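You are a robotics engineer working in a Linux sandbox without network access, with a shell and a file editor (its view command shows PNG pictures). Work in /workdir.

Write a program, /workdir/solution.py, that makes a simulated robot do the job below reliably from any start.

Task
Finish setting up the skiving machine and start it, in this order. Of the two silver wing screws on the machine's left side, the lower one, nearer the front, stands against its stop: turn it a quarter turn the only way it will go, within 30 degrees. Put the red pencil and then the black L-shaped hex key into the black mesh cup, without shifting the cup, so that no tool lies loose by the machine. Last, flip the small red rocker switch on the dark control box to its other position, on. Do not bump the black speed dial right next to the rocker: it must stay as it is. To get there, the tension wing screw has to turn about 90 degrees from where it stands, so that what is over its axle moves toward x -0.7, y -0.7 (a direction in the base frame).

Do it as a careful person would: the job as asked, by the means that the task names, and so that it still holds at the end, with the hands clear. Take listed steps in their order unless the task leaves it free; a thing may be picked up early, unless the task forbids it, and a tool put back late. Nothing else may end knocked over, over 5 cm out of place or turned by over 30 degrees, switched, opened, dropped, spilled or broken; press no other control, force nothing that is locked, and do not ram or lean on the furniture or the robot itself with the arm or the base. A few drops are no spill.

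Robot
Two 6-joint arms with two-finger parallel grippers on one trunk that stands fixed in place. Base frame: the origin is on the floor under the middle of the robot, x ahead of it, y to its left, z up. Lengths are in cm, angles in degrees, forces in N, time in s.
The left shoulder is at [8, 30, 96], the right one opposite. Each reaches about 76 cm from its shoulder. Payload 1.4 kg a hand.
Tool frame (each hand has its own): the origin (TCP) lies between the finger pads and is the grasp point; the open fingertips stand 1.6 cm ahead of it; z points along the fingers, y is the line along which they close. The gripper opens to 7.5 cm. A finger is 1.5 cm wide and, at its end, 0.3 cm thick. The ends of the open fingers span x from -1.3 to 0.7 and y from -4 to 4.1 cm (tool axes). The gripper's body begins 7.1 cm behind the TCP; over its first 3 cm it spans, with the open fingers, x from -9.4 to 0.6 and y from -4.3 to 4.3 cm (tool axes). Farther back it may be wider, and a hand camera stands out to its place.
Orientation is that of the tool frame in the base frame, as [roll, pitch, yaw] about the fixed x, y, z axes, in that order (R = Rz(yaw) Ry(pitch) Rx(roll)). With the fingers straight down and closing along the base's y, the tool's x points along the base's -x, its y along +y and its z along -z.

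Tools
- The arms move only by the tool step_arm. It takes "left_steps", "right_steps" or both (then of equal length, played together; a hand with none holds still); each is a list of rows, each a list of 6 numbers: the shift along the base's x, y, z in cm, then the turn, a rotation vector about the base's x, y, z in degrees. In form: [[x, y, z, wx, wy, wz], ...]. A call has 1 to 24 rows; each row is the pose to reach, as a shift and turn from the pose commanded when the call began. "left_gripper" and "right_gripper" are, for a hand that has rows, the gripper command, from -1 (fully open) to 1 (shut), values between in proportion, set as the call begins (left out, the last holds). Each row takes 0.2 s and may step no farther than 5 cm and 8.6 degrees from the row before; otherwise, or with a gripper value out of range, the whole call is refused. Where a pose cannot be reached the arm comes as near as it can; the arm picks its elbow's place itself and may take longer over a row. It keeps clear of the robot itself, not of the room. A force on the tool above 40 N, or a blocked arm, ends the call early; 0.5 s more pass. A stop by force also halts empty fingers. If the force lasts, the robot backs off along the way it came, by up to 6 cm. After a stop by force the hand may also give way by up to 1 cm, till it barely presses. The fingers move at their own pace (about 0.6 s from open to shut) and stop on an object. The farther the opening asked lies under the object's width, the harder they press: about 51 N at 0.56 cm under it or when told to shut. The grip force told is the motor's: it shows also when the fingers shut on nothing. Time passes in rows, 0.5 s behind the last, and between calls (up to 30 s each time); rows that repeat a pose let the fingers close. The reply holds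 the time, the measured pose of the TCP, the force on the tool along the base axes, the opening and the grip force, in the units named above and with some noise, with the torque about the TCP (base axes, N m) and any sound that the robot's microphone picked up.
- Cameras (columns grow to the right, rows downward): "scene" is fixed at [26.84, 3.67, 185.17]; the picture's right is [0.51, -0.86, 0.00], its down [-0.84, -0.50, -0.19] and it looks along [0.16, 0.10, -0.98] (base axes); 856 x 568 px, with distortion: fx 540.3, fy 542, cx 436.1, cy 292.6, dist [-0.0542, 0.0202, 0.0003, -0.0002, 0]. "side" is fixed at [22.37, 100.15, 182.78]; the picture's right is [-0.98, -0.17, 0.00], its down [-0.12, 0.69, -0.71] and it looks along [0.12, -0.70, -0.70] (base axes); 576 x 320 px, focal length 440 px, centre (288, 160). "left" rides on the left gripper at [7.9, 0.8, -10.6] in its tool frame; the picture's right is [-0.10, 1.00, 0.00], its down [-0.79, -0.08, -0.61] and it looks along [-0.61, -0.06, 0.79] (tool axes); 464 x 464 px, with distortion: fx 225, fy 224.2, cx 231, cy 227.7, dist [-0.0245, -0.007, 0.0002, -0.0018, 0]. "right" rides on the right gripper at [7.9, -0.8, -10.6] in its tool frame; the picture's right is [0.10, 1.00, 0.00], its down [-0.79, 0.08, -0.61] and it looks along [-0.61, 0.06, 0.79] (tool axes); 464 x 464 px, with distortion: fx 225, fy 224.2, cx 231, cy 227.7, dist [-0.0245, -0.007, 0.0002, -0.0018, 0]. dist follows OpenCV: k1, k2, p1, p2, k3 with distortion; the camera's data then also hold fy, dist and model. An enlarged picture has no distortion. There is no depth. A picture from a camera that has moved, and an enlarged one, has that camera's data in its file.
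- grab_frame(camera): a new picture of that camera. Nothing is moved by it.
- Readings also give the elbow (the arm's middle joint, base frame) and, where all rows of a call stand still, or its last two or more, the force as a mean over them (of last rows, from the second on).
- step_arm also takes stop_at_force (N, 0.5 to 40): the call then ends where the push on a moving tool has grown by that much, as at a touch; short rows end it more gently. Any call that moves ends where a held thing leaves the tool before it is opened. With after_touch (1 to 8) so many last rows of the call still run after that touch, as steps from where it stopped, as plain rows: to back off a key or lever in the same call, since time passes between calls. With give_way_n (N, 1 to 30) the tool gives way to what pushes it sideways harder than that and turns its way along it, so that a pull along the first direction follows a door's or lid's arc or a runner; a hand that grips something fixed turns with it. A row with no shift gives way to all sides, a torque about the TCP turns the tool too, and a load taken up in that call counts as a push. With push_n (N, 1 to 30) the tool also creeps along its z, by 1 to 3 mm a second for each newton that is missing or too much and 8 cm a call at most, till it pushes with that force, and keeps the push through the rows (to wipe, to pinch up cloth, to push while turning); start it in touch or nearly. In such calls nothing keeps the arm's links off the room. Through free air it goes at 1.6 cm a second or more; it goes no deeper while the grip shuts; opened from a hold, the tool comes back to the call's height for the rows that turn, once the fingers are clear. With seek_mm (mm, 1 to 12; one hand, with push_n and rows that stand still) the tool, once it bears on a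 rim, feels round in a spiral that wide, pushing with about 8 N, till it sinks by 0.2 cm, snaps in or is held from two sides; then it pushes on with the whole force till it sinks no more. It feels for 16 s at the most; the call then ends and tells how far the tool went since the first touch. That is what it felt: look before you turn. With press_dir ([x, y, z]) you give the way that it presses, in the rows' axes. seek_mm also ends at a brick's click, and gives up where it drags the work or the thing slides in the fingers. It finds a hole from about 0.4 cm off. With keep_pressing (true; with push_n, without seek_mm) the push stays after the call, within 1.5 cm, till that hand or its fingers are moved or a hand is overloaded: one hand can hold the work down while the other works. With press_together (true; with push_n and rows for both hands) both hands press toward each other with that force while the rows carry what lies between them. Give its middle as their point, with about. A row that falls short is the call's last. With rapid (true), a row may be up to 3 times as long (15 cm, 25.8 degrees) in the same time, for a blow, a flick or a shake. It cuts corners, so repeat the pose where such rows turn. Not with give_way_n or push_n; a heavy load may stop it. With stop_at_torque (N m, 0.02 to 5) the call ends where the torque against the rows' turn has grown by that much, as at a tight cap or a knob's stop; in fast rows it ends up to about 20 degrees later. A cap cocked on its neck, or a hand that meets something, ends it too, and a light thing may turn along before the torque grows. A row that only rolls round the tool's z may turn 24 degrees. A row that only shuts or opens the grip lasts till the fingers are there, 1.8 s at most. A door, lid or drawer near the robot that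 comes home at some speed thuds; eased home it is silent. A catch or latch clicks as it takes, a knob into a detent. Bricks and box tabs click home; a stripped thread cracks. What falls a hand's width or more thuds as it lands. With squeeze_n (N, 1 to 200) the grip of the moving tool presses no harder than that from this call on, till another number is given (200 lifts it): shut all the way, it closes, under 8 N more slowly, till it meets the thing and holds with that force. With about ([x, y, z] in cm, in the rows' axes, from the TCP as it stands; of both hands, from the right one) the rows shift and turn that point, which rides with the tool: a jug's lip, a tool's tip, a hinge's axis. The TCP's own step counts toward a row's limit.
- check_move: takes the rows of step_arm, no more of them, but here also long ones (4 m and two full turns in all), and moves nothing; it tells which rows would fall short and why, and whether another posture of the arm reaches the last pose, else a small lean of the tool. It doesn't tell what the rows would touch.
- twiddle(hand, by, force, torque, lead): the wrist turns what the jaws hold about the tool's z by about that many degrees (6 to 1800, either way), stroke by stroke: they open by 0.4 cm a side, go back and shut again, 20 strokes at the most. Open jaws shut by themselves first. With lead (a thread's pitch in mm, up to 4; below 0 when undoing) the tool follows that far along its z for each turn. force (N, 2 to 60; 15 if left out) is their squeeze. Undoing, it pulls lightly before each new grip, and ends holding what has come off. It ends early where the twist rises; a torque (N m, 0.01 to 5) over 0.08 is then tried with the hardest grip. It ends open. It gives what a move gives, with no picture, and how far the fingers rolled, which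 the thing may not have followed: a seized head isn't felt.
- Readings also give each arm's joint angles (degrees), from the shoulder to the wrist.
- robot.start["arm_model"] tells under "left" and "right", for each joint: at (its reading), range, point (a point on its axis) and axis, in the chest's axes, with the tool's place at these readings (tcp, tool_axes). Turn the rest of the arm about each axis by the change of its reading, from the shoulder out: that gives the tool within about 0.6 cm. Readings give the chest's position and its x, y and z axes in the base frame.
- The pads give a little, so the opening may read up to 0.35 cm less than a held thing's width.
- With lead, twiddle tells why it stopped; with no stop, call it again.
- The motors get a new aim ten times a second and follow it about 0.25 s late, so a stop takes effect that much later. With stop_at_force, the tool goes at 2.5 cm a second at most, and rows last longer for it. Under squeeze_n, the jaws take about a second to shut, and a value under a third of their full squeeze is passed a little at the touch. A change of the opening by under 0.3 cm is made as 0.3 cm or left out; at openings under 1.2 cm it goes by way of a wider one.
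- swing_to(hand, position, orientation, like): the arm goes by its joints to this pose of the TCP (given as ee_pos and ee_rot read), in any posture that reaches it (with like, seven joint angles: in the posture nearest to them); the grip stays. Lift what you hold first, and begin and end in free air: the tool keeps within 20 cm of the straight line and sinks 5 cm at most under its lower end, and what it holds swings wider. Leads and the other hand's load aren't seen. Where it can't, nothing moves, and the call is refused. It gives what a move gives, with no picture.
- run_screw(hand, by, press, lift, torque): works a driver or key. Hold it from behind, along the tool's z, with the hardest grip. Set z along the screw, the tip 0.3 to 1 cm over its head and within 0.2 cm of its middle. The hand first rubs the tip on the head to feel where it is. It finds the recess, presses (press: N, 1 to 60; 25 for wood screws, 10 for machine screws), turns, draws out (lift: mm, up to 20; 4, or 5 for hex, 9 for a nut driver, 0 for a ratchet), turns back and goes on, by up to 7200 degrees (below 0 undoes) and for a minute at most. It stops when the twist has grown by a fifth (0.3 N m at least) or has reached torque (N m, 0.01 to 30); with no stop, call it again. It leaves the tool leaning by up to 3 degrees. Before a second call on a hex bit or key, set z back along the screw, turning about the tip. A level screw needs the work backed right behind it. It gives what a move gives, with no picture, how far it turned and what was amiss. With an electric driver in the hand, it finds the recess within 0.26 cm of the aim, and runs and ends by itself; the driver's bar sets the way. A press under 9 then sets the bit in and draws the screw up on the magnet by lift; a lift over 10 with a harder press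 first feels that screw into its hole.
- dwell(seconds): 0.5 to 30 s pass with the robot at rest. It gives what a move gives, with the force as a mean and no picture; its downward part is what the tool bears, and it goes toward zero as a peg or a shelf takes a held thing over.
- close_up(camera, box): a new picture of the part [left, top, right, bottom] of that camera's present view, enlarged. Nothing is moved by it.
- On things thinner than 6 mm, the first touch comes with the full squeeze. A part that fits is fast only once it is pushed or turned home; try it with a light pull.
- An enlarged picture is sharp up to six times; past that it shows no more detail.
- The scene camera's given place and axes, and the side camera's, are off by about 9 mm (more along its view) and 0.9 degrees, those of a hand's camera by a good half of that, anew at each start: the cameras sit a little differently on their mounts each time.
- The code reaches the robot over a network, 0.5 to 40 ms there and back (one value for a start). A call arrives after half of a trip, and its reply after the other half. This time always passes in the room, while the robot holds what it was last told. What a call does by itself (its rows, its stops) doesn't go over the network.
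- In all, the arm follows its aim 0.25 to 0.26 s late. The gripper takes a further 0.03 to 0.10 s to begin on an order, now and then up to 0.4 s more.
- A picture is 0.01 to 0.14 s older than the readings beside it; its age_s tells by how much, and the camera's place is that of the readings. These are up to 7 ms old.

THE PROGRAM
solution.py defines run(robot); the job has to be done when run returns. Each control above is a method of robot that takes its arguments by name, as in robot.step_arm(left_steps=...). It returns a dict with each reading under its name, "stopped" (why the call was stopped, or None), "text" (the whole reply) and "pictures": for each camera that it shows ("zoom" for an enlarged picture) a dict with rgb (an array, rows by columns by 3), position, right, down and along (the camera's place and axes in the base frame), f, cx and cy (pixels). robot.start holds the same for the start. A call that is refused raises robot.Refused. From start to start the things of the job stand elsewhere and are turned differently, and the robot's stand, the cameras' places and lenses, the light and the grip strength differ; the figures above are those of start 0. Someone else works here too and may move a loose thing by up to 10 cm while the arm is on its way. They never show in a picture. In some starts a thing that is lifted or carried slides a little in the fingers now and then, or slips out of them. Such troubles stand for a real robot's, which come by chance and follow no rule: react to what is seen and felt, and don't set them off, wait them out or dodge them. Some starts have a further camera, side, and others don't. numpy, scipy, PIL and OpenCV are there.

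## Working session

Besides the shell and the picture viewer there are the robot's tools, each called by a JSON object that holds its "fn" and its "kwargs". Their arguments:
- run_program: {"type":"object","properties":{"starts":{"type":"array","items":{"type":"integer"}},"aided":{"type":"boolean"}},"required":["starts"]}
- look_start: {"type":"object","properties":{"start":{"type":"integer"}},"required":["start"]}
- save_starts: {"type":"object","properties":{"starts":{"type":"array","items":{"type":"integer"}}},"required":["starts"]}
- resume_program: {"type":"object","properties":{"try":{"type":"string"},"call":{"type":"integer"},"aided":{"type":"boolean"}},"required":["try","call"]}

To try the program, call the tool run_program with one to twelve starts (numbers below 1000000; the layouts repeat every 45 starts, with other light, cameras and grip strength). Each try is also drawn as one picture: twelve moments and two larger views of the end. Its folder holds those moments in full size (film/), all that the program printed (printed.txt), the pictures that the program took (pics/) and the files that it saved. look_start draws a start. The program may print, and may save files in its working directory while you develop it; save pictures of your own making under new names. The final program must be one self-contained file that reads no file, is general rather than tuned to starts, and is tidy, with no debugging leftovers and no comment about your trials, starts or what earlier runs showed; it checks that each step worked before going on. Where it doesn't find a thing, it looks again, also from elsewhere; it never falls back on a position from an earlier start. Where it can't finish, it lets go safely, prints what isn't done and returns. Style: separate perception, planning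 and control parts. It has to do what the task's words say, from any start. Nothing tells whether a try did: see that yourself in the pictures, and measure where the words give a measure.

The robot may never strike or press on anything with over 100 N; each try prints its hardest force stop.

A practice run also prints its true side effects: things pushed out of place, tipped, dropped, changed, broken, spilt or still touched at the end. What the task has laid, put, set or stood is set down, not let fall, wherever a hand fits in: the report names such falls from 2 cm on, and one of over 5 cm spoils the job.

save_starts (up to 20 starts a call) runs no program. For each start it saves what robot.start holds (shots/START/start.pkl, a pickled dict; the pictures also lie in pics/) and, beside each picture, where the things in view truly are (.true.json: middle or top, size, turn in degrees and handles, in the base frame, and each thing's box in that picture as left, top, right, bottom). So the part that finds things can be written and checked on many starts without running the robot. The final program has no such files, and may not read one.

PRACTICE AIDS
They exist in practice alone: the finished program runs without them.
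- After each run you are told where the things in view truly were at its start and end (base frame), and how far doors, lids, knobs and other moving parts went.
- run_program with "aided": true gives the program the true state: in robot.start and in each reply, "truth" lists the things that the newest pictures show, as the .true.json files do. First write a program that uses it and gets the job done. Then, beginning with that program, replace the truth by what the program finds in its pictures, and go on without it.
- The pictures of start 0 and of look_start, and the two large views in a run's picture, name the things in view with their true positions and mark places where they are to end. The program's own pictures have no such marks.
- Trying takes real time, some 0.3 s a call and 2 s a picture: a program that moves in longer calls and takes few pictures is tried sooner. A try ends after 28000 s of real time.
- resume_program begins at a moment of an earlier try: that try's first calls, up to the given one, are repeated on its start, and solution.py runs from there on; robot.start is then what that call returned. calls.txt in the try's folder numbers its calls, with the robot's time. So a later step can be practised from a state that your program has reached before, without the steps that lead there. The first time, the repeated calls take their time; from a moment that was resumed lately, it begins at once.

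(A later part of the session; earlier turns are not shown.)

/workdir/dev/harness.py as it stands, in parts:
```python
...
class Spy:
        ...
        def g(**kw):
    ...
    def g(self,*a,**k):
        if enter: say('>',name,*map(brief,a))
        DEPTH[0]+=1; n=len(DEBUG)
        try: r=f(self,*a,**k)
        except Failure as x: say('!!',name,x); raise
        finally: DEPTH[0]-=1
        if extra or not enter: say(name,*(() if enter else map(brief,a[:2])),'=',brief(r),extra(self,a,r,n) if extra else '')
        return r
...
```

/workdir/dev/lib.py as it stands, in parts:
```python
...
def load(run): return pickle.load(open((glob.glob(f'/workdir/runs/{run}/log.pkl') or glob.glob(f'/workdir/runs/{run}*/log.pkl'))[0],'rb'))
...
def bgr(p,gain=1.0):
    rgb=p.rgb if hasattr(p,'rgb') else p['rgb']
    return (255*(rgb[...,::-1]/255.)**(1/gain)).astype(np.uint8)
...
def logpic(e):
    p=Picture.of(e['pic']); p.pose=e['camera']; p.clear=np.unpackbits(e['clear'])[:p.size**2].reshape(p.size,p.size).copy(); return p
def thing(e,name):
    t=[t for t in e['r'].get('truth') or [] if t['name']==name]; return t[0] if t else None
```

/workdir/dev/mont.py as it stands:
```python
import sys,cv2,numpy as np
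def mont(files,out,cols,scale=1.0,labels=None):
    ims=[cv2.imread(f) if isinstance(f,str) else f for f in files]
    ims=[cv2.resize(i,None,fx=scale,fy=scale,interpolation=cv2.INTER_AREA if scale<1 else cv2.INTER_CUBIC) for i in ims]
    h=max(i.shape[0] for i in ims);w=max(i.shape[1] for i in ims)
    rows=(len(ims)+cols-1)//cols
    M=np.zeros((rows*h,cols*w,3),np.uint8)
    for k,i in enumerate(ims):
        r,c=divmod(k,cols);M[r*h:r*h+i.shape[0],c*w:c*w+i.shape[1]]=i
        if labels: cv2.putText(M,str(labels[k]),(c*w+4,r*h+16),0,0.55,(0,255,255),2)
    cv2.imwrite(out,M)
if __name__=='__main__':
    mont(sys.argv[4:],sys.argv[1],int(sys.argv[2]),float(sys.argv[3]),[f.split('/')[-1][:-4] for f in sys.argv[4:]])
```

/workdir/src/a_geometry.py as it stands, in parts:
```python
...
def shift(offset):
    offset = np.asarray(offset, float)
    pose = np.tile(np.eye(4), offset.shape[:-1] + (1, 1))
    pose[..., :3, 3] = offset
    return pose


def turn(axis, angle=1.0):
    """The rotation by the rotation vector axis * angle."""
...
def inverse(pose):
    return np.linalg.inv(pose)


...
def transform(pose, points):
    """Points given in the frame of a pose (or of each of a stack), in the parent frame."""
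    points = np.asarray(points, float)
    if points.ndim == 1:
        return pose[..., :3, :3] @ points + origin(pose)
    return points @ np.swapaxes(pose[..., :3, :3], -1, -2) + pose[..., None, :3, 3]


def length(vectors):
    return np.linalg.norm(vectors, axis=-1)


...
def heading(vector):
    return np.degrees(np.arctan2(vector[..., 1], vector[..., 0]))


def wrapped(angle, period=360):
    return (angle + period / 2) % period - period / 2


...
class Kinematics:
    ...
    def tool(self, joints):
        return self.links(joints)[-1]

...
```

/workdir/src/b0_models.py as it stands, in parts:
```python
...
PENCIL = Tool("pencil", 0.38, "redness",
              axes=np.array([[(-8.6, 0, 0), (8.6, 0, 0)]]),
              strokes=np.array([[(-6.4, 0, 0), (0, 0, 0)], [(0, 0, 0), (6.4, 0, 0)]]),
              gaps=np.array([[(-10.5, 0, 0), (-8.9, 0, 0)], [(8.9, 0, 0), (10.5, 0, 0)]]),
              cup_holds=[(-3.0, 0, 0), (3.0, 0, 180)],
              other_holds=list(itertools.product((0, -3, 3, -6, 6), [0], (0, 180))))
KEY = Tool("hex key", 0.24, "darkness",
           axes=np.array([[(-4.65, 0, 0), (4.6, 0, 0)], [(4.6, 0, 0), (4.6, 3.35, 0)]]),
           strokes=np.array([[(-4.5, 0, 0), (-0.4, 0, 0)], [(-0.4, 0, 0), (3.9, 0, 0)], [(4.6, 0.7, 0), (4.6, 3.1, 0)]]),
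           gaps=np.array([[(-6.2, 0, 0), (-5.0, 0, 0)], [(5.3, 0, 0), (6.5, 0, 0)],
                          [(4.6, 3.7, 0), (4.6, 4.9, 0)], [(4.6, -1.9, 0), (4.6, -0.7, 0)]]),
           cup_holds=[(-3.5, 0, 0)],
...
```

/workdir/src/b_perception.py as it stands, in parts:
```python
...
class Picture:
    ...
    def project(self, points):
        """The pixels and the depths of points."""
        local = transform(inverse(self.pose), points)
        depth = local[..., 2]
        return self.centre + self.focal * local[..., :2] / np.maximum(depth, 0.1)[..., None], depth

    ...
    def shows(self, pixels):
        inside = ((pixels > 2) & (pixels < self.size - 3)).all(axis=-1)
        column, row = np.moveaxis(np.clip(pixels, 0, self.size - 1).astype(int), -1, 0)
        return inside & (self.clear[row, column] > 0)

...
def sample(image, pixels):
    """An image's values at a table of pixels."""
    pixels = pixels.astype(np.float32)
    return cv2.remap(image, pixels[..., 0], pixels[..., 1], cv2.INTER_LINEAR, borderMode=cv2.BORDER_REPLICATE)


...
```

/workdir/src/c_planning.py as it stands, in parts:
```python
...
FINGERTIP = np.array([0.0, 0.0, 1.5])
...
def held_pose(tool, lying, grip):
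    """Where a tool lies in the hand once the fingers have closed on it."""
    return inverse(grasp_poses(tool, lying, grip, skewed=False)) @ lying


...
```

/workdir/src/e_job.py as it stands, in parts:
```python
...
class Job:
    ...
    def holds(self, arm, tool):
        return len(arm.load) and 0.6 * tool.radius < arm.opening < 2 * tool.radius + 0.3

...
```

View /workdir/v/b.png

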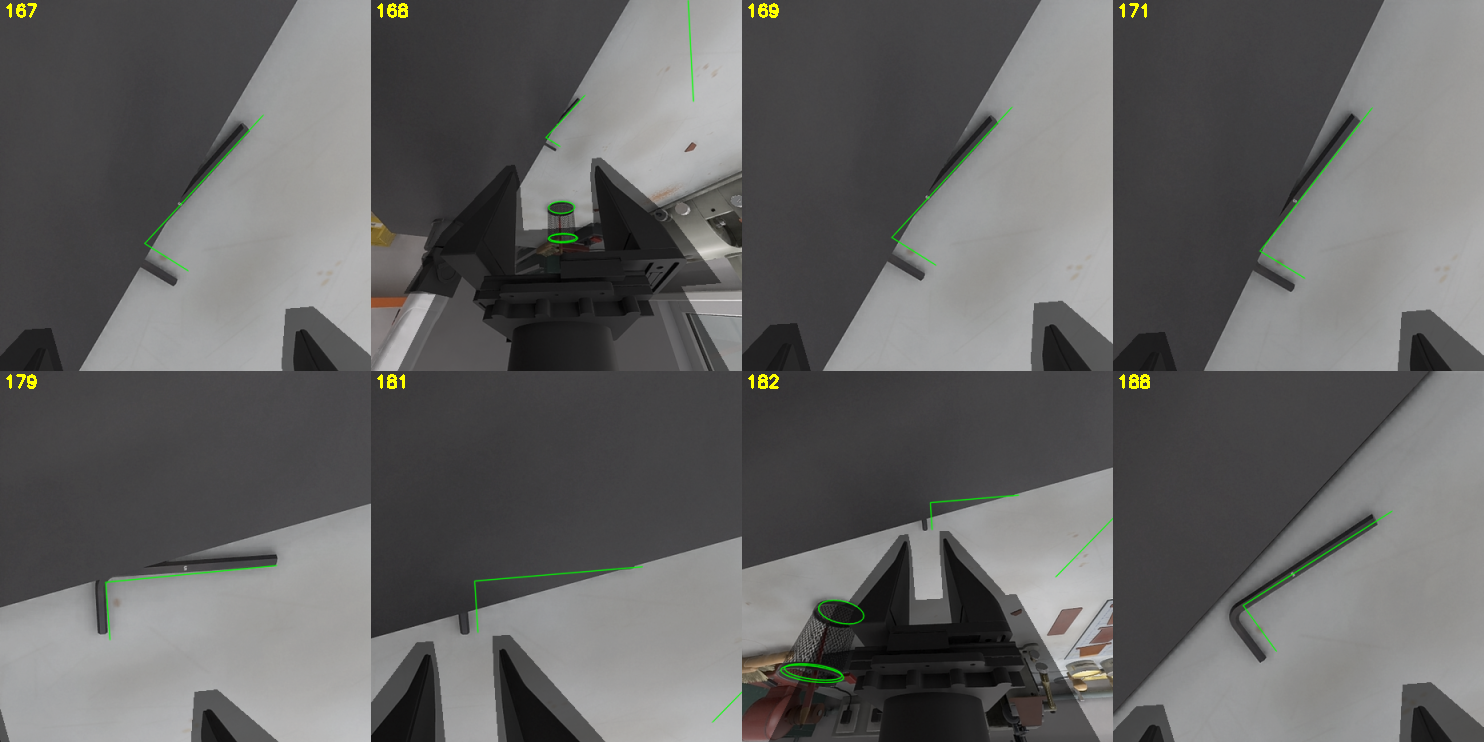

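View /workdir/v/a.png

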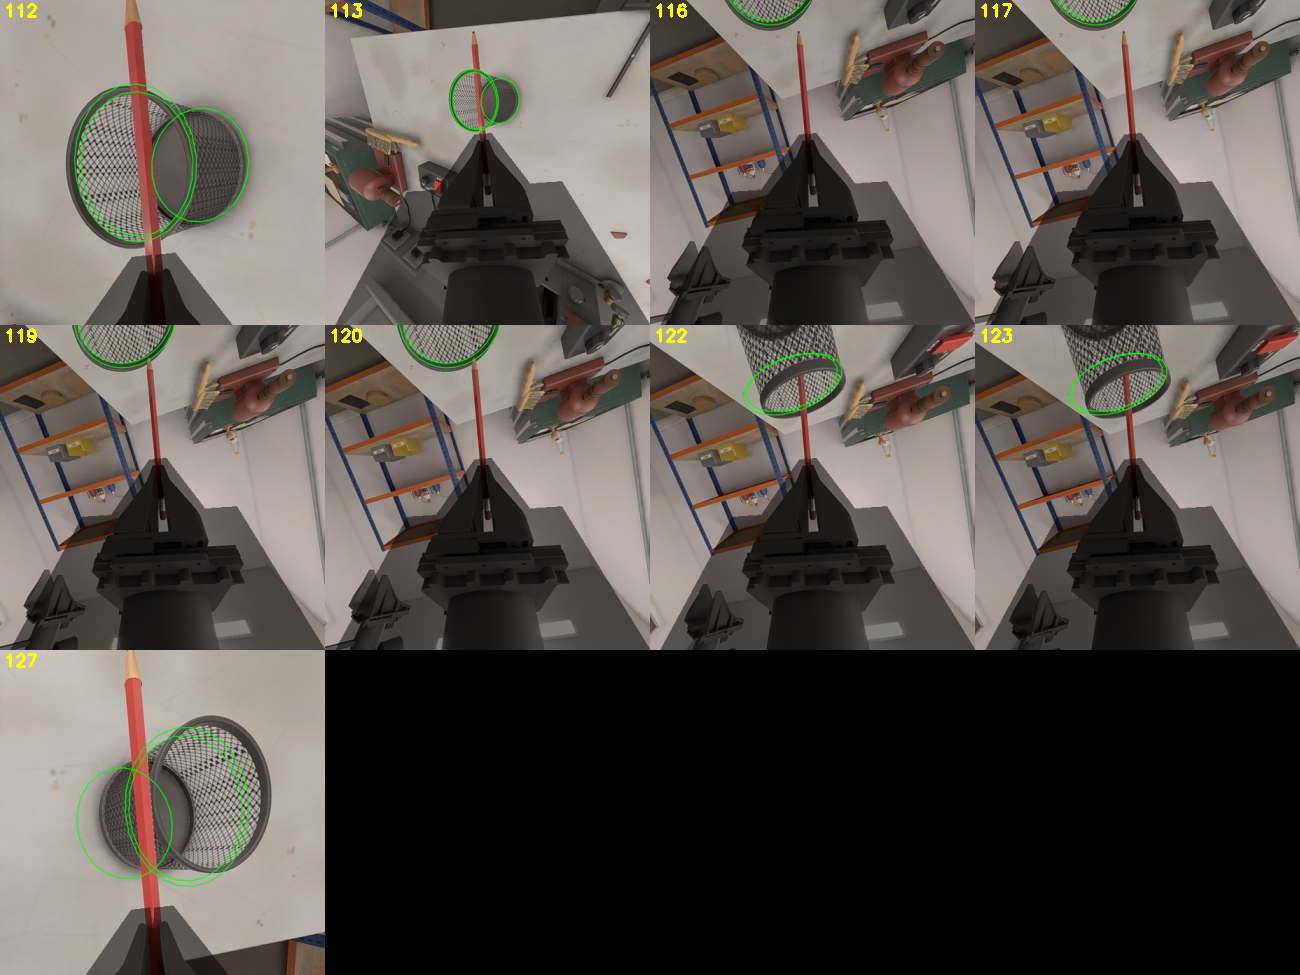

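```bash
cd /workdir && cat > dev/t35.py <<'E'
from lib import *
import os
for run in sys.argv[1:]:
    run=os.path.basename(run)
    if not os.path.exists(f'/workdir/runs/{run}/log.pkl'): continue
    L=load(run); out=''; last=None
    for i,e in enumerate(L):
        if e['tag'].startswith('hold') and e.get('hold'):
            t=thing(e,e['name'])
            if not t: continue
            held=e['hold'][2]; c=(0,0,0) if e['name']=='pencil' else (0,1.55,0)
            d=transform(inverse(e['tool']@held),t['centre'])-c
            if last is None or not np.allclose(last,held): out+=f"\n  {e['name'][:3]} g{e['hold'][0][[0,2,3,4]]} "; d0=d
            last=held
            out+=f" {i}:{e['opening']:.2f}({d[0]-d0[0]:.1f},{d[2]-d0[2]:.1f})"
    print(run,out)
E
python3 dev/t35.py runs/019_* runs/02[4567]_* | cut -c1-230
```

```text
019_start0 
  pen g[-3.  0. 10.  0.]  106:0.62(0.0,0.0) 108:0.00(-0.5,-7.2) 127:0.62(-0.6,0.0) 129:0.62(-0.7,-0.2) 133:0.62(-2.7,-0.0) 136:0.62(-0.0,0.3) 139:0.62(-0.0,0.4) 142:0.62(-0.1,0.4) 148:0.59(-0.1,0.5)
  hex g[-3.5  0.  30.  14. ]  189:0.42(0.0,0.0) 191:0.42(-0.0,-0.1) 195:0.42(-1.0,-0.6) 198:0.42(1.8,-0.8) 201:0.42(1.8,-0.8) 204:0.42(1.7,-0.7) 208:0.42(1.8,-0.6)
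019_start13 
  pen g[  3. 180.  10.   0.]  170:0.65(0.0,0.0) 172:0.65(0.1,-0.2) 176:0.65(1.0,0.1) 181:0.64(1.3,0.5) 184:0.64(1.3,0.5) 187:0.64(1.4,0.4) 190:0.64(1.4,0.5)
  hex g[-3.5  0.  30.   0. ]  219:0.45(0.0,0.0) 221:0.45(-0.0,-0.2) 225:0.45(-1.3,0.1) 230:0.45(-0.0,1.4) 233:0.45(-0.1,1.4) 236:0.45(-0.1,1.5) 239:0.45(-0.1,1.5)
019_start19 
019_start7 
  pen g[  3. 180.  20.   0.]  136:0.58(0.0,0.0) 138:0.58(0.1,-0.2) 141:0.58(0.6,-0.4) 145:0.56(-0.2,0.2) 148:0.56(-0.1,0.2) 151:0.56(-0.0,0.1) 154:0.56(0.1,0.1)
  hex g[  0. 180. -10.  14.]  187:0.42(0.0,0.0) 189:0.42(-0.1,-0.2) 192:0.41(-0.3,-0.1)
  hex g[-3.5  0.  30.   0. ]  217:0.42(0.0,0.0) 219:0.42(-0.0,-0.3) 223:0.42(-0.0,0.3) 227:0.42(0.4,0.9) 230:0.42(0.4,1.0) 233:0.42(0.4,1.0) 236:0.42(0.2,1.1)
024_start0 
  pen g[  3. 180.  10.   0.]  106:0.62(0.0,0.0) 108:0.62(0.1,0.2) 113:0.62(2.3,0.1) 116:0.59(-0.4,0.3) 119:0.59(-0.4,0.2) 122:0.59(-0.5,0.1) 125:0.59(-0.4,0.1)
024_start13 
  pen g[-3.  0. 10.  0.]  220:0.65(0.0,0.0) 222:0.65(-0.2,0.4) 227:0.65(-1.3,-0.1) 231:0.64(-1.1,-1.3) 234:0.64(-1.2,-1.4) 237:0.64(-1.3,-1.3) 243:0.64(-1.3,-1.3)
024_start19 
  pen g[  3. 180.  10.   0.]  118:0.61(0.0,0.0) 120:0.61(0.2,0.2) 125:0.61(-0.7,0.6) 129:0.57(-1.8,0.1) 132:0.57(-1.8,0.0) 135:0.57(-1.7,0.1) 138:0.57(-1.7,-0.0)
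024_start8 
  pen g[  3. 180.  30. -14.]  130:0.63(0.0,0.0) 132:0.00(0.2,-5.9) 151:0.57(0.2,0.0) 153:0.57(0.2,-0.2) 157:0.57(-0.1,0.6) 160:0.57(-0.4,1.9) 163:0.57(-0.4,1.8) 166:0.57(-0.4,1.9) 169:0.57(-0.3,1.9)
025_start0 
  pen g[  3. 180.  10.   0.]  123:0.62(0.0,0.0) 125:0.62(0.1,-0.1) 130:0.59(2.0,-0.1) 133:0.59(-0.6,1.5) 136:0.59(-0.5,1.5) 139:0.59(-0.6,1.6) 142:0.59(-0.6,1.6)
025_start1 
  pen g[-3.  0. 10.  0.]  128:0.60(0.0,0.0) 130:0.60(-0.0,-0.2) 135:0.60(-0.1,-0.4) 138:0.60(1.2,0.7) 141:0.60(1.1,0.8) 147:0.60(0.2,-0.5) 150:0.60(1.3,0.6) 152:0.60(1.1,0.7) 154:0.60(1.0,0.7) 156:0.60(0.9,0.7)
025_start19 
  pen g[  3. 180.  10.   0.]  120:0.61(0.0,0.0) 122:0.61(0.2,-0.2) 127:0.61(-0.6,-0.7) 131:0.61(-1.9,-0.1) 134:0.61(-1.7,-0.1) 137:0.61(-1.7,-0.1) 143:0.61(-1.7,0.0)
025_start8 
  pen g[ -3.   0.  30. -14.]  128:0.60(0.0,0.0) 130:0.60(-0.0,0.2) 134:0.60(0.4,-0.5) 138:0.60(0.9,-1.0) 141:0.60(0.9,-1.1) 144:0.60(0.9,-1.0) 147:0.60(0.9,-1.1)
026_start0 
  pen g[  3. 180.  10.   0.]  107:0.62(0.0,0.0) 109:0.62(0.1,-0.2) 114:0.62(2.1,-0.1) 117:0.62(-0.4,-1.1) 120:0.62(-0.6,-1.0) 123:0.62(-0.5,-0.9) 133:0.56(0.3,0.5)
  pen g[  3. 180.  20.   0.]  157:0.62(0.0,0.0) 159:0.62(0.1,-0.1) 164:0.62(1.9,-0.5) 167:0.62(-0.5,-0.0) 170:0.62(-0.6,0.1) 173:0.62(-0.6,0.1) 177:0.62(-0.6,0.2)
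  hex g[-3.5  0.  20.  14. ]  213:0.42(0.0,0.0) 215:0.42(-0.1,-0.1) 220:0.42(-0.8,-0.5) 224:0.39(2.1,2.0) 227:0.39(2.1,2.2) 230:0.39(2.2,2.2) 236:0.39(2.1,2.2)
027_start1 
  pen g[  3. 180.  10.   0.]  128:0.60(0.0,0.0) 130:0.60(0.1,0.1) 135:0.60(0.1,0.5) 138:0.60(-1.3,-0.4) 141:0.60(-1.1,-0.5) 144:0.60(-1.1,-0.5) 147:0.60(-1.0,-0.5)
027_start19 
  pen g[  3. 180.  10.   0.]  120:0.61(0.0,0.0) 122:0.61(0.2,0.2) 127:0.61(-0.8,0.7) 131:0.61(-1.9,-0.0) 134:0.61(-1.8,0.0) 137:0.61(-1.8,-0.0) 142:0.57(-1.7,0.0)
  hex g[  0. 180.   0.   0.]  173:0.49(0.0,0.0) 175:0.49(0.2,-0.2) 179:0.49(-0.9,-0.4)
  hex g[-3.5  0.  30.   0. ]  204:0.46(0.0,0.0) 206:0.46(0.0,-0.2) 211:0.46(0.9,-0.0) 214:0.46(1.7,0.3) 217:0.46(1.8,0.3) 220:0.46(1.8,0.4) 223:0.46(1.8,0.4)
027_start22 
  pen g[-3.  0. 20.  0.]  123:0.62(0.0,0.0) 125:0.57(-0.2,-1.7) 130:0.57(1.7,-1.9) 134:0.57(1.1,-2.4) 138:0.57(1.0,-2.6) 144:0.57(1.1,-2.2) 147:0.57(1.0,-2.4) 150:0.57(1.0,-2.4) 153:0.57(0.9,-2.4) 156:0.57(0.9,-2.4)
  hex g[  2.2 180.   10.    0. ]  185:0.50(0.0,0.0) 187:0.50(-0.0,-0.3) 192:0.50(-2.5,0.0)
  hex g[-3.5  0.  30.   0. ]  213:0.43(0.0,0.0) 215:0.43(-0.0,-0.2) 220:0.43(1.3,-0.6) 223:0.43(1.0,-0.7) 226:0.43(1.0,-0.8) 229:0.43(1.0,-0.8) 232:0.43(0.9,-0.8)
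027_start3 
  pen g[-3.  0. 20.  0.]  182:0.60(0.0,0.0) 184:0.60(0.1,0.3) 189:0.57(0.2,0.4) 192:0.57(0.8,-0.8) 195:0.54(0.7,-1.0) 198:0.54(0.7,-1.0) 201:0.54(0.6,-1.0) 207:0.54(-1.0,0.7) 212:0.54(0.9,-0.8) 214:0.54(0.8,-0.7) 216:0.54(0.6,-0.8
  hex g[-3.5  0.  30.   0. ]  249:0.42(0.0,0.0) 251:0.42(-0.0,-0.1) 255:0.42(-0.2,0.3) 258:0.42(0.4,1.1) 261:0.42(0.3,1.0) 264:0.42(0.3,1.2) 267:0.42(0.2,1.2)
027_start5 
  pen g[-3.  0. 20.  0.]  106:0.61(0.0,0.0) 108:0.57(-0.3,-1.3) 113:0.57(0.1,-1.6) 116:0.57(1.4,-1.3) 119:0.57(1.3,-1.2) 122:0.57(1.4,-1.2) 128:0.57(1.3,-1.6) 131:0.57(1.2,-1.1) 134:0.57(1.2,-1.1) 137:0.57(1.3,-1.0) 140:0.57(1.2,-
  hex g[-3.5  0.  30.   0. ]  175:0.46(0.0,0.0) 177:0.46(-0.0,-0.2) 182:0.46(0.4,-0.6) 185:0.46(1.3,-0.3) 188:0.46(1.3,-0.3) 191:0.46(1.4,-0.4) 194:0.46(1.3,-0.3)
027_start8 
  pen g[  3. 180.  30. -14.]  127:0.57(0.0,0.0) 129:0.57(0.1,0.1) 133:0.57(0.1,-0.5) 136:0.57(-1.1,-1.5) 139:0.57(-1.1,-1.5) 142:0.57(-1.1,-1.6) 145:0.57(-1.0,-1.6)
  hex g[  2.2 180.    0.    0. ]  179:0.51(0.0,0.0) 181:0.51(0.1,-0.3) 185:0.51(0.2,-0.2)
  hex g[-3.5  0.  30.   0. ]  206:0.45(0.0,0.0) 208:0.45(-0.1,-1.3) 212:0.45(-0.4,-0.9) 215:0.45(1.1,0.6) 218:0.45(1.0,0.6) 221:0.45(0.9,0.5) 224:0.45(1.0,0.6)
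```

```bash
cd /workdir && cat > dev/holds.py <<'E'
from lib import *
import os
PIV=np.array([0,0,1.1])
def turned(held,th): return shift(PIV)@turn(Y,-np.asarray(th,float))@shift(-PIV)@held
def collect(runs):
    H=[]
    for run in runs:
        run=os.path.basename(run)
        if not os.path.exists(f'/workdir/runs/{run}/log.pkl'): continue
        last=None
        for i,e in enumerate(load(run)):
            if e['tag'].startswith('hold') and e.get('hold') and e['opening']>.2:
                t=thing(e,e['name']); tool=PENCIL if e['name']=='pencil' else KEY; g=e['hold'][0]
                if not t or tuple(g[:3]) not in tool.cup_holds: continue
                held=held_pose(tool,e['hold'][1],g)
                first='pick_up' in e['stack'] and transform(e['tool'],FINGERTIP)[2]<81
                if first: R0=inverse(e['tool'])@turn(Z,t['yaw'])@turn(X,60*round(t['tilt']/60)); k=0
                th=np.arange(-20,60,.5); W=e['tool']@turn(Y,-th)@R0
                miss=np.hypot(wrapped(heading(W[:,:3,0])-t['yaw'])*length(W[:,:2,0]),np.degrees(np.arccos(W[:,2,2]))-t['tilt'])
                H.append(dict(run=run,i=i,k=k,e=e,tool=tool,held=held,th=th[miss.argmin()],miss=miss.min(),where='bench' if first else e['stack'][-2])); k+=1
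    return H
if __name__=='__main__':
    H=collect(sys.argv[1:]); pickle.dump([{**h,'tool':h['tool'].name} for h in H],open('/workdir/dev/holds.pkl','wb'))
    for h in H:
        if h['k']==0: print(f"\n{h['run']} {h['tool'].name[:3]} {h['e']['pic']['rgb'].shape[0]}",end=' ')
        if h['k']<7: print(f"{h['i']}:{h['th']:.0f}({h['miss']:.0f})",end=' ')
    ims=[bgr(logpic(h['e']),1.2) for h in H if h['tool'] is KEY and h['k']==3]
    mont([i[:len(i)//2,len(i)//4:-len(i)//4] for i in ims],'/workdir/v/a.png',5,300/(len(ims[0])//2),[f"{h['run']} {h['i']}" for h in H if h['tool'] is KEY and h['k']==3])
E
python3 dev/holds.py runs/019_* runs/02[4567]_* | cut -c1-150
```

```text
019_start0 pen 464 106:1(0) 
019_start0 pen 464 127:0(0) 129:2(0) 133:2(1) 136:-0(0) 139:0(1) 142:0(0) 148:-0(0) 
019_start0 hex 464 189:0(nan) 191:3(0) 195:-0(2) 198:0(1) 201:-0(1) 204:-0(1) 208:-0(0) 
019_start13 pen 464 170:-1(0) 172:2(0) 176:0(2) 181:2(0) 184:1(0) 187:2(0) 190:1(0) 
019_start13 hex 464 219:0(0) 221:1(0) 225:0(0) 230:-2(0) 233:-2(0) 236:-2(0) 239:-2(0) 
019_start7 pen 464 136:1(18) 138:0(16) 141:2(70) 145:15(11) 148:16(12) 151:16(12) 154:16(12) 
019_start7 hex 464 217:0(0) 219:-0(0) 223:2(0) 227:-0(0) 230:-0(0) 233:-0(0) 236:-0(0) 
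024_start0 pen 464 106:1(0) 108:2(0) 113:-0(0) 116:-0(1) 119:-0(1) 122:-0(1) 125:-0(1) 
024_start13 pen 464 220:-1(0) 222:-1(0) 227:4(3) 231:2(1) 234:3(1) 237:2(1) 243:3(1) 
024_start19 pen 464 118:-2(0) 120:-6(0) 125:-5(6) 129:-2(3) 132:-2(3) 135:-2(3) 138:-2(3) 
024_start8 pen 464 130:4(0) 
024_start8 pen 464 151:19(0) 153:-18(0) 157:26(12) 160:-2(3) 163:-2(3) 166:-2(3) 169:-2(3) 
025_start0 pen 464 123:0(0) 125:2(0) 130:-10(7) 133:2(2) 136:2(2) 139:2(3) 142:2(3) 
025_start1 pen 464 128:1(0) 130:-0(0) 135:3(2) 138:-2(0) 141:-1(0) 147:2(2) 150:-2(1) 
025_start19 pen 464 120:-1(0) 122:3(0) 127:2(3) 131:0(2) 134:0(2) 137:0(2) 143:0(2) 
025_start8 pen 464 128:23(0) 130:24(1) 134:-4(20) 138:2(5) 141:2(4) 144:2(5) 147:2(5) 
026_start0 pen 464 107:0(0) 109:2(0) 114:2(0) 117:-2(1) 120:-2(1) 123:-2(1) 133:20(0) 
026_start0 pen 464 157:0(0) 159:2(0) 164:2(0) 167:-1(0) 170:-1(0) 173:-0(0) 177:-1(0) 
026_start0 hex 464 213:-5(0) 215:-7(1) 220:6(9) 224:4(2) 227:4(4) 230:4(4) 236:3(4) 
027_start1 pen 464 128:1(0) 130:2(0) 135:2(2) 138:0(0) 141:0(0) 144:0(1) 147:0(0) 
027_start19 pen 464 120:-1(0) 122:3(0) 127:-2(4) 131:0(2) 134:0(2) 137:0(2) 142:-2(3) 
027_start19 hex 464 204:0(0) 206:0(0) 211:-0(1) 214:-1(1) 217:-1(1) 220:-0(1) 223:-0(1) 
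027_start22 pen 464 123:0(0) 125:29(0) 130:36(10) 134:18(2) 138:18(3) 144:10(9) 147:18(2) 
027_start22 hex 464 213:0(0) 215:-0(0) 220:2(0) 223:-1(0) 226:-2(0) 229:-1(0) 232:-1(0) 
027_start3 pen 464 182:0(0) 184:5(1) 189:2(24) 192:-3(4) 195:-3(4) 198:-3(4) 201:-3(4) 
027_start3 hex 464 249:-1(0) 251:-2(0) 255:-2(0) 258:-2(0) 261:-2(0) 264:-4(0) 267:-4(0) 
027_start5 pen 464 106:-1(0) 108:26(1) 113:35(10) 116:12(3) 119:13(3) 122:12(3) 128:4(12) 
027_start5 hex 464 175:0(0) 177:1(1) 182:-2(0) 185:-1(0) 188:-1(0) 191:-1(0) 194:-1(0) 
027_start8 pen 464 127:24(0) 129:22(1) 133:36(14) 136:3(2) 139:3(3) 142:3(3) 145:3(3) 
027_start8 hex 464 206:-1(0) 208:-15(1) 212:14(0) 215:11(0) 218:11(0) 221:12(1) 224:12(1) /workdir/dev/holds.py:19: RuntimeWarning: invalid value encountered in arccos
  miss=np.hypot(wrapped(heading(W[:,:3,0])-t['yaw'])*length(W[:,:2,0]),np.degrees(np.arccos(W[:,2,2]))-t['tilt'])
```

View /workdir/v/a.png

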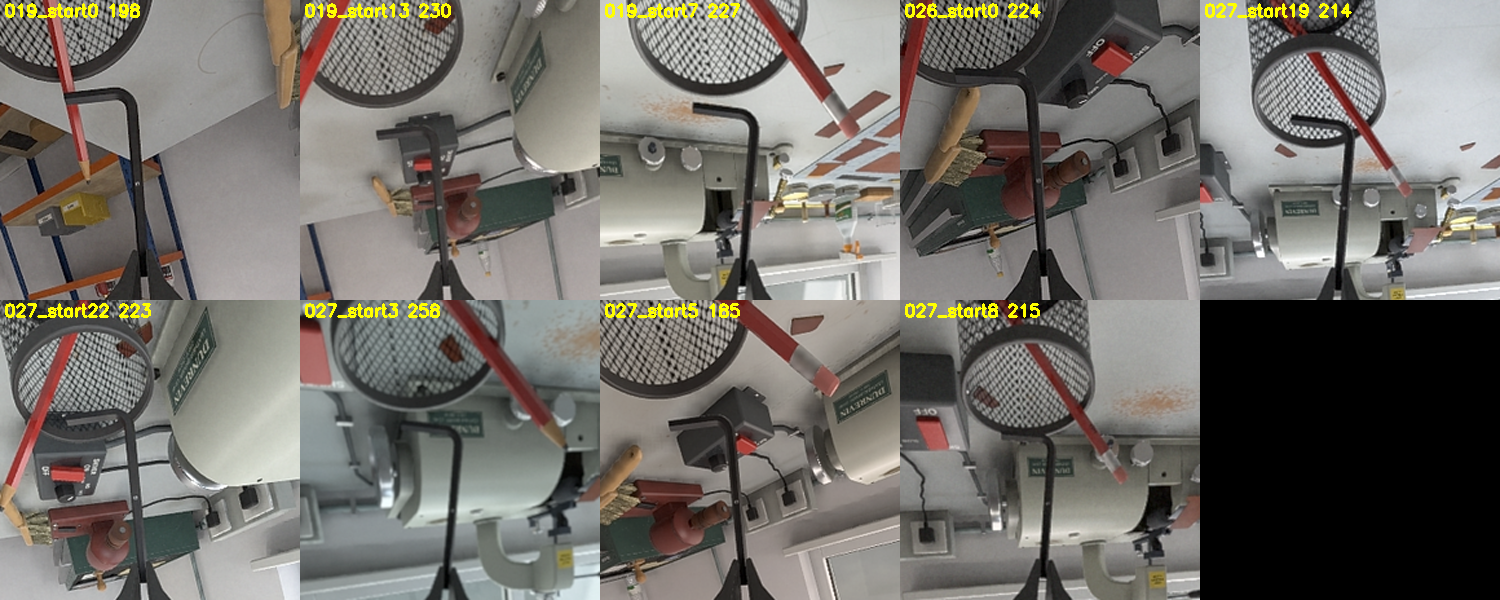

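```bash
cd /workdir && cat > dev/t36.py <<'E'
from holds import *
H=pickle.load(open('/workdir/dev/holds.pkl','rb'))
TIP={'pencil':np.linspace((6.6,-.2,0),(6.6,.2,0),8),'hex key':np.linspace((4.84,1.2,0),(4.84,3.0,0),8)}
def steps(p,tool,poses):
    far=np.array([np.sign(poses[0,0,0]),1,1])
    (a,_),(b,_)=(p.project(transform(poses,(TIP[tool.name]+d*X)*far)) for d in (-.15,.15))
    c=getattr(p,tool.colour)
    return (np.tanh(np.maximum(sample(c,a)-sample(c,b),0)/.4)*p.shows(b)).mean(1)
grp=[]
for h in H:
    if h['k']==0: grp.append([])
    grp[-1].append(h)
S=np.arange(-3,3,.05); TH=np.arange(-15,50,.5)
for g in grp:
    tool=PENCIL if g[0]['tool']=='pencil' else KEY; held=g[0]['held']; P=[]
    for h in g:
        p=logpic(h['e']); p.pose=inverse(h['e']['tool'])@p.pose; p.clear[:]=1; P.append(p)
    far=np.sign(held[0,0]); poses=held@shift(np.outer(S*far,X)); sc=steps(P[0],tool,poses); 
    if sc.max()>.4: held=poses[sc.argmax()]
    out=f"{g[0]['run']:12} {tool.name[:3]} t{g[0]['e']['hold'][0][3]:3.0f} s={S[sc.argmax()]:5.2f}({sc.max():.2f}) |"
    poses=turned(held,TH); A=[steps(p,tool,poses) for p in P]
    for h,sc in list(zip(g,A))[1:7]: out+=f" {TH[sc.argmax()]:3.0f}({sc.max():.2f})"
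    if len(A)>5: sc=np.mean(A[3:6],axis=0); out+=f" || {TH[sc.argmax()]:3.0f}({sc.max():.2f}) rival {sc[np.abs(TH-TH[sc.argmax()])>5].max():.2f}"
    print(out)
E
python3 dev/t36.py
```

```text
019_start0   pen t 10 s=-0.55(0.35) |
019_start0   pen t 10 s=-1.15(0.36) |  16(0.18)  16(0.26)  16(0.21)  16(0.23)  16(0.33)  40(0.69) ||  16(0.26) rival 0.10
019_start0   hex t 30 s=-0.35(0.97) |   0(0.98)   2(0.98)  -1(0.98)  -2(0.97)  -2(0.80)  -2(0.77) ||  -2(0.91) rival 0.41
019_start13  pen t 10 s= 1.00(0.85) |   0(0.87)   0(0.87)  -0(0.73)   1(0.76)  40(0.85)  -0(0.61) ||   0(0.70) rival 0.34
019_start13  hex t 30 s=-0.15(0.96) |   2(0.45)   0(0.97)  -2(0.76)  -0(0.97)   0(0.59)  -2(0.61) ||  -1(0.74) rival 0.37
019_start7   pen t 20 s=-0.60(0.10) |  11(0.18)  45(0.19)  12(0.10)  -2(0.14)  18(0.82)   8(0.29) ||  18(0.30) rival 0.12
019_start7   hex t 30 s=-0.45(0.95) |  -1(0.98)  -3(0.99)  -4(1.00)  -4(1.00)  -4(0.97)  -4(0.98) ||  -4(0.99) rival 0.54
024_start0   pen t 10 s=-2.20(0.32) |   6(0.23)   7(0.19)   7(0.23)  29(0.12)  28(0.22)  36(0.74) ||  28(0.15) rival 0.14
024_start13  pen t 10 s= 1.05(0.85) |   2(0.87)   2(0.87)   2(0.78)   2(0.79)   1(0.61)   2(0.79) ||   2(0.72) rival 0.22
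024_start19  pen t 10 s= 0.75(0.08) | -15(0.06)  40(0.10)  39(0.07) -10(0.28)  47(0.71)  40(0.53) ||  47(0.26) rival 0.19
024_start8   pen t 30 s= 0.55(0.84) |
024_start8   pen t 30 s= 0.15(0.77) |   0(0.76)   0(0.77)   0(0.60)   0(0.50)  16(0.75)   0(0.45) ||   0(0.52) rival 0.28
025_start0   pen t 10 s=-0.50(0.88) |   0(0.70)   0(0.94)   0(0.96)   0(0.96)   0(0.92)   0(0.92) ||   0(0.94) rival 0.06
025_start1   pen t 10 s=-0.25(0.78) |   0(0.88)   0(0.86)  -2(0.85)   0(0.81)   0(0.86)   0(0.79) ||   0(0.84) rival 0.61
025_start19  pen t 10 s= 1.05(0.83) |   0(0.89)   0(0.88)   0(0.88)   0(0.86)   0(0.76)   0(0.90) ||   0(0.83) rival 0.25
025_start8   pen t 30 s= 0.50(0.44) |   0(0.53)   0(0.78)   0(0.78)   0(0.77)   6(0.85)   0(0.81) ||   0(0.52) rival 0.32
026_start0   pen t 10 s=-1.15(0.22) |  15(0.27)  14(0.09)  14(0.12)  49(0.13)  14(0.19)  16(0.57) ||  14(0.15) rival 0.08
026_start0   pen t 20 s=-0.20(0.95) |   0(0.95)   0(0.62)   0(0.93)   0(0.96)   0(0.89)  -0(0.85) ||   0(0.92) rival 0.23
026_start0   hex t 20 s= 0.10(0.94) |   0(0.97)   7(0.98)   2(0.96)  30(0.79)  48(0.82)  13(0.57) ||  -0(0.56) rival 0.50
027_start1   pen t 10 s=-0.20(0.90) |   1(0.93)   1(0.67)   0(0.89)   0(0.90)  44(0.85)  30(0.61) ||   2(0.87) rival 0.65
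027_start19  pen t 10 s= 1.05(0.84) |   0(0.89)   0(0.87)   0(0.89)   0(0.91)   2(0.75)   0(0.87) ||   1(0.84) rival 0.20
027_start19  hex t 30 s= 0.05(0.96) |   0(0.97)   0(0.98)   0(1.00)  36(0.95)  -4(0.70)   0(1.00) ||   0(0.62) rival 0.56
027_start22  pen t 20 s=-0.35(0.96) |  20(0.95)  21(0.94)  21(0.89)  21(0.82)  20(0.94)  21(0.87) ||  21(0.88) rival 0.64
027_start22  hex t 30 s=-0.05(0.91) |  -0(0.95)   0(0.91)  -2(0.95)  -2(0.97)  -2(0.95)  -2(0.70) ||  -2(0.96) rival 0.39
027_start3   pen t 20 s=-0.35(0.94) |   0(0.96)   0(0.95)   0(0.93)   1(0.93)  23(0.80)   0(0.87) ||   0(0.86) rival 0.27
027_start3   hex t 30 s=-0.10(0.95) |   0(0.97)   2(0.92)  -1(0.87)  -0(0.84)  -3(0.96)  -4(0.95) ||  -2(0.84) rival 0.42
027_start5   pen t 20 s= 0.75(0.89) |  16(0.84)  16(0.85)  16(0.76)  16(0.82)  20(0.85)  16(0.86) ||  16(0.53) rival 0.31
027_start5   hex t 30 s=-0.45(0.52) |   0(0.51)  -4(1.00)  -4(0.98)  -4(0.99)  -4(0.98)  -6(0.86) ||  -4(0.98) rival 0.57
027_start8   pen t 30 s= 0.55(0.80) |   0(0.80)   0(0.81)   0(0.72)   0(0.70)   1(0.82)   0(0.78) ||   0(0.74) rival 0.19
027_start8   hex t 30 s=-0.15(0.96) |  12(0.97)  12(0.94)   8(0.97)  10(0.97)  12(0.98)  12(0.95) ||  12(0.62) rival 0.43
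```

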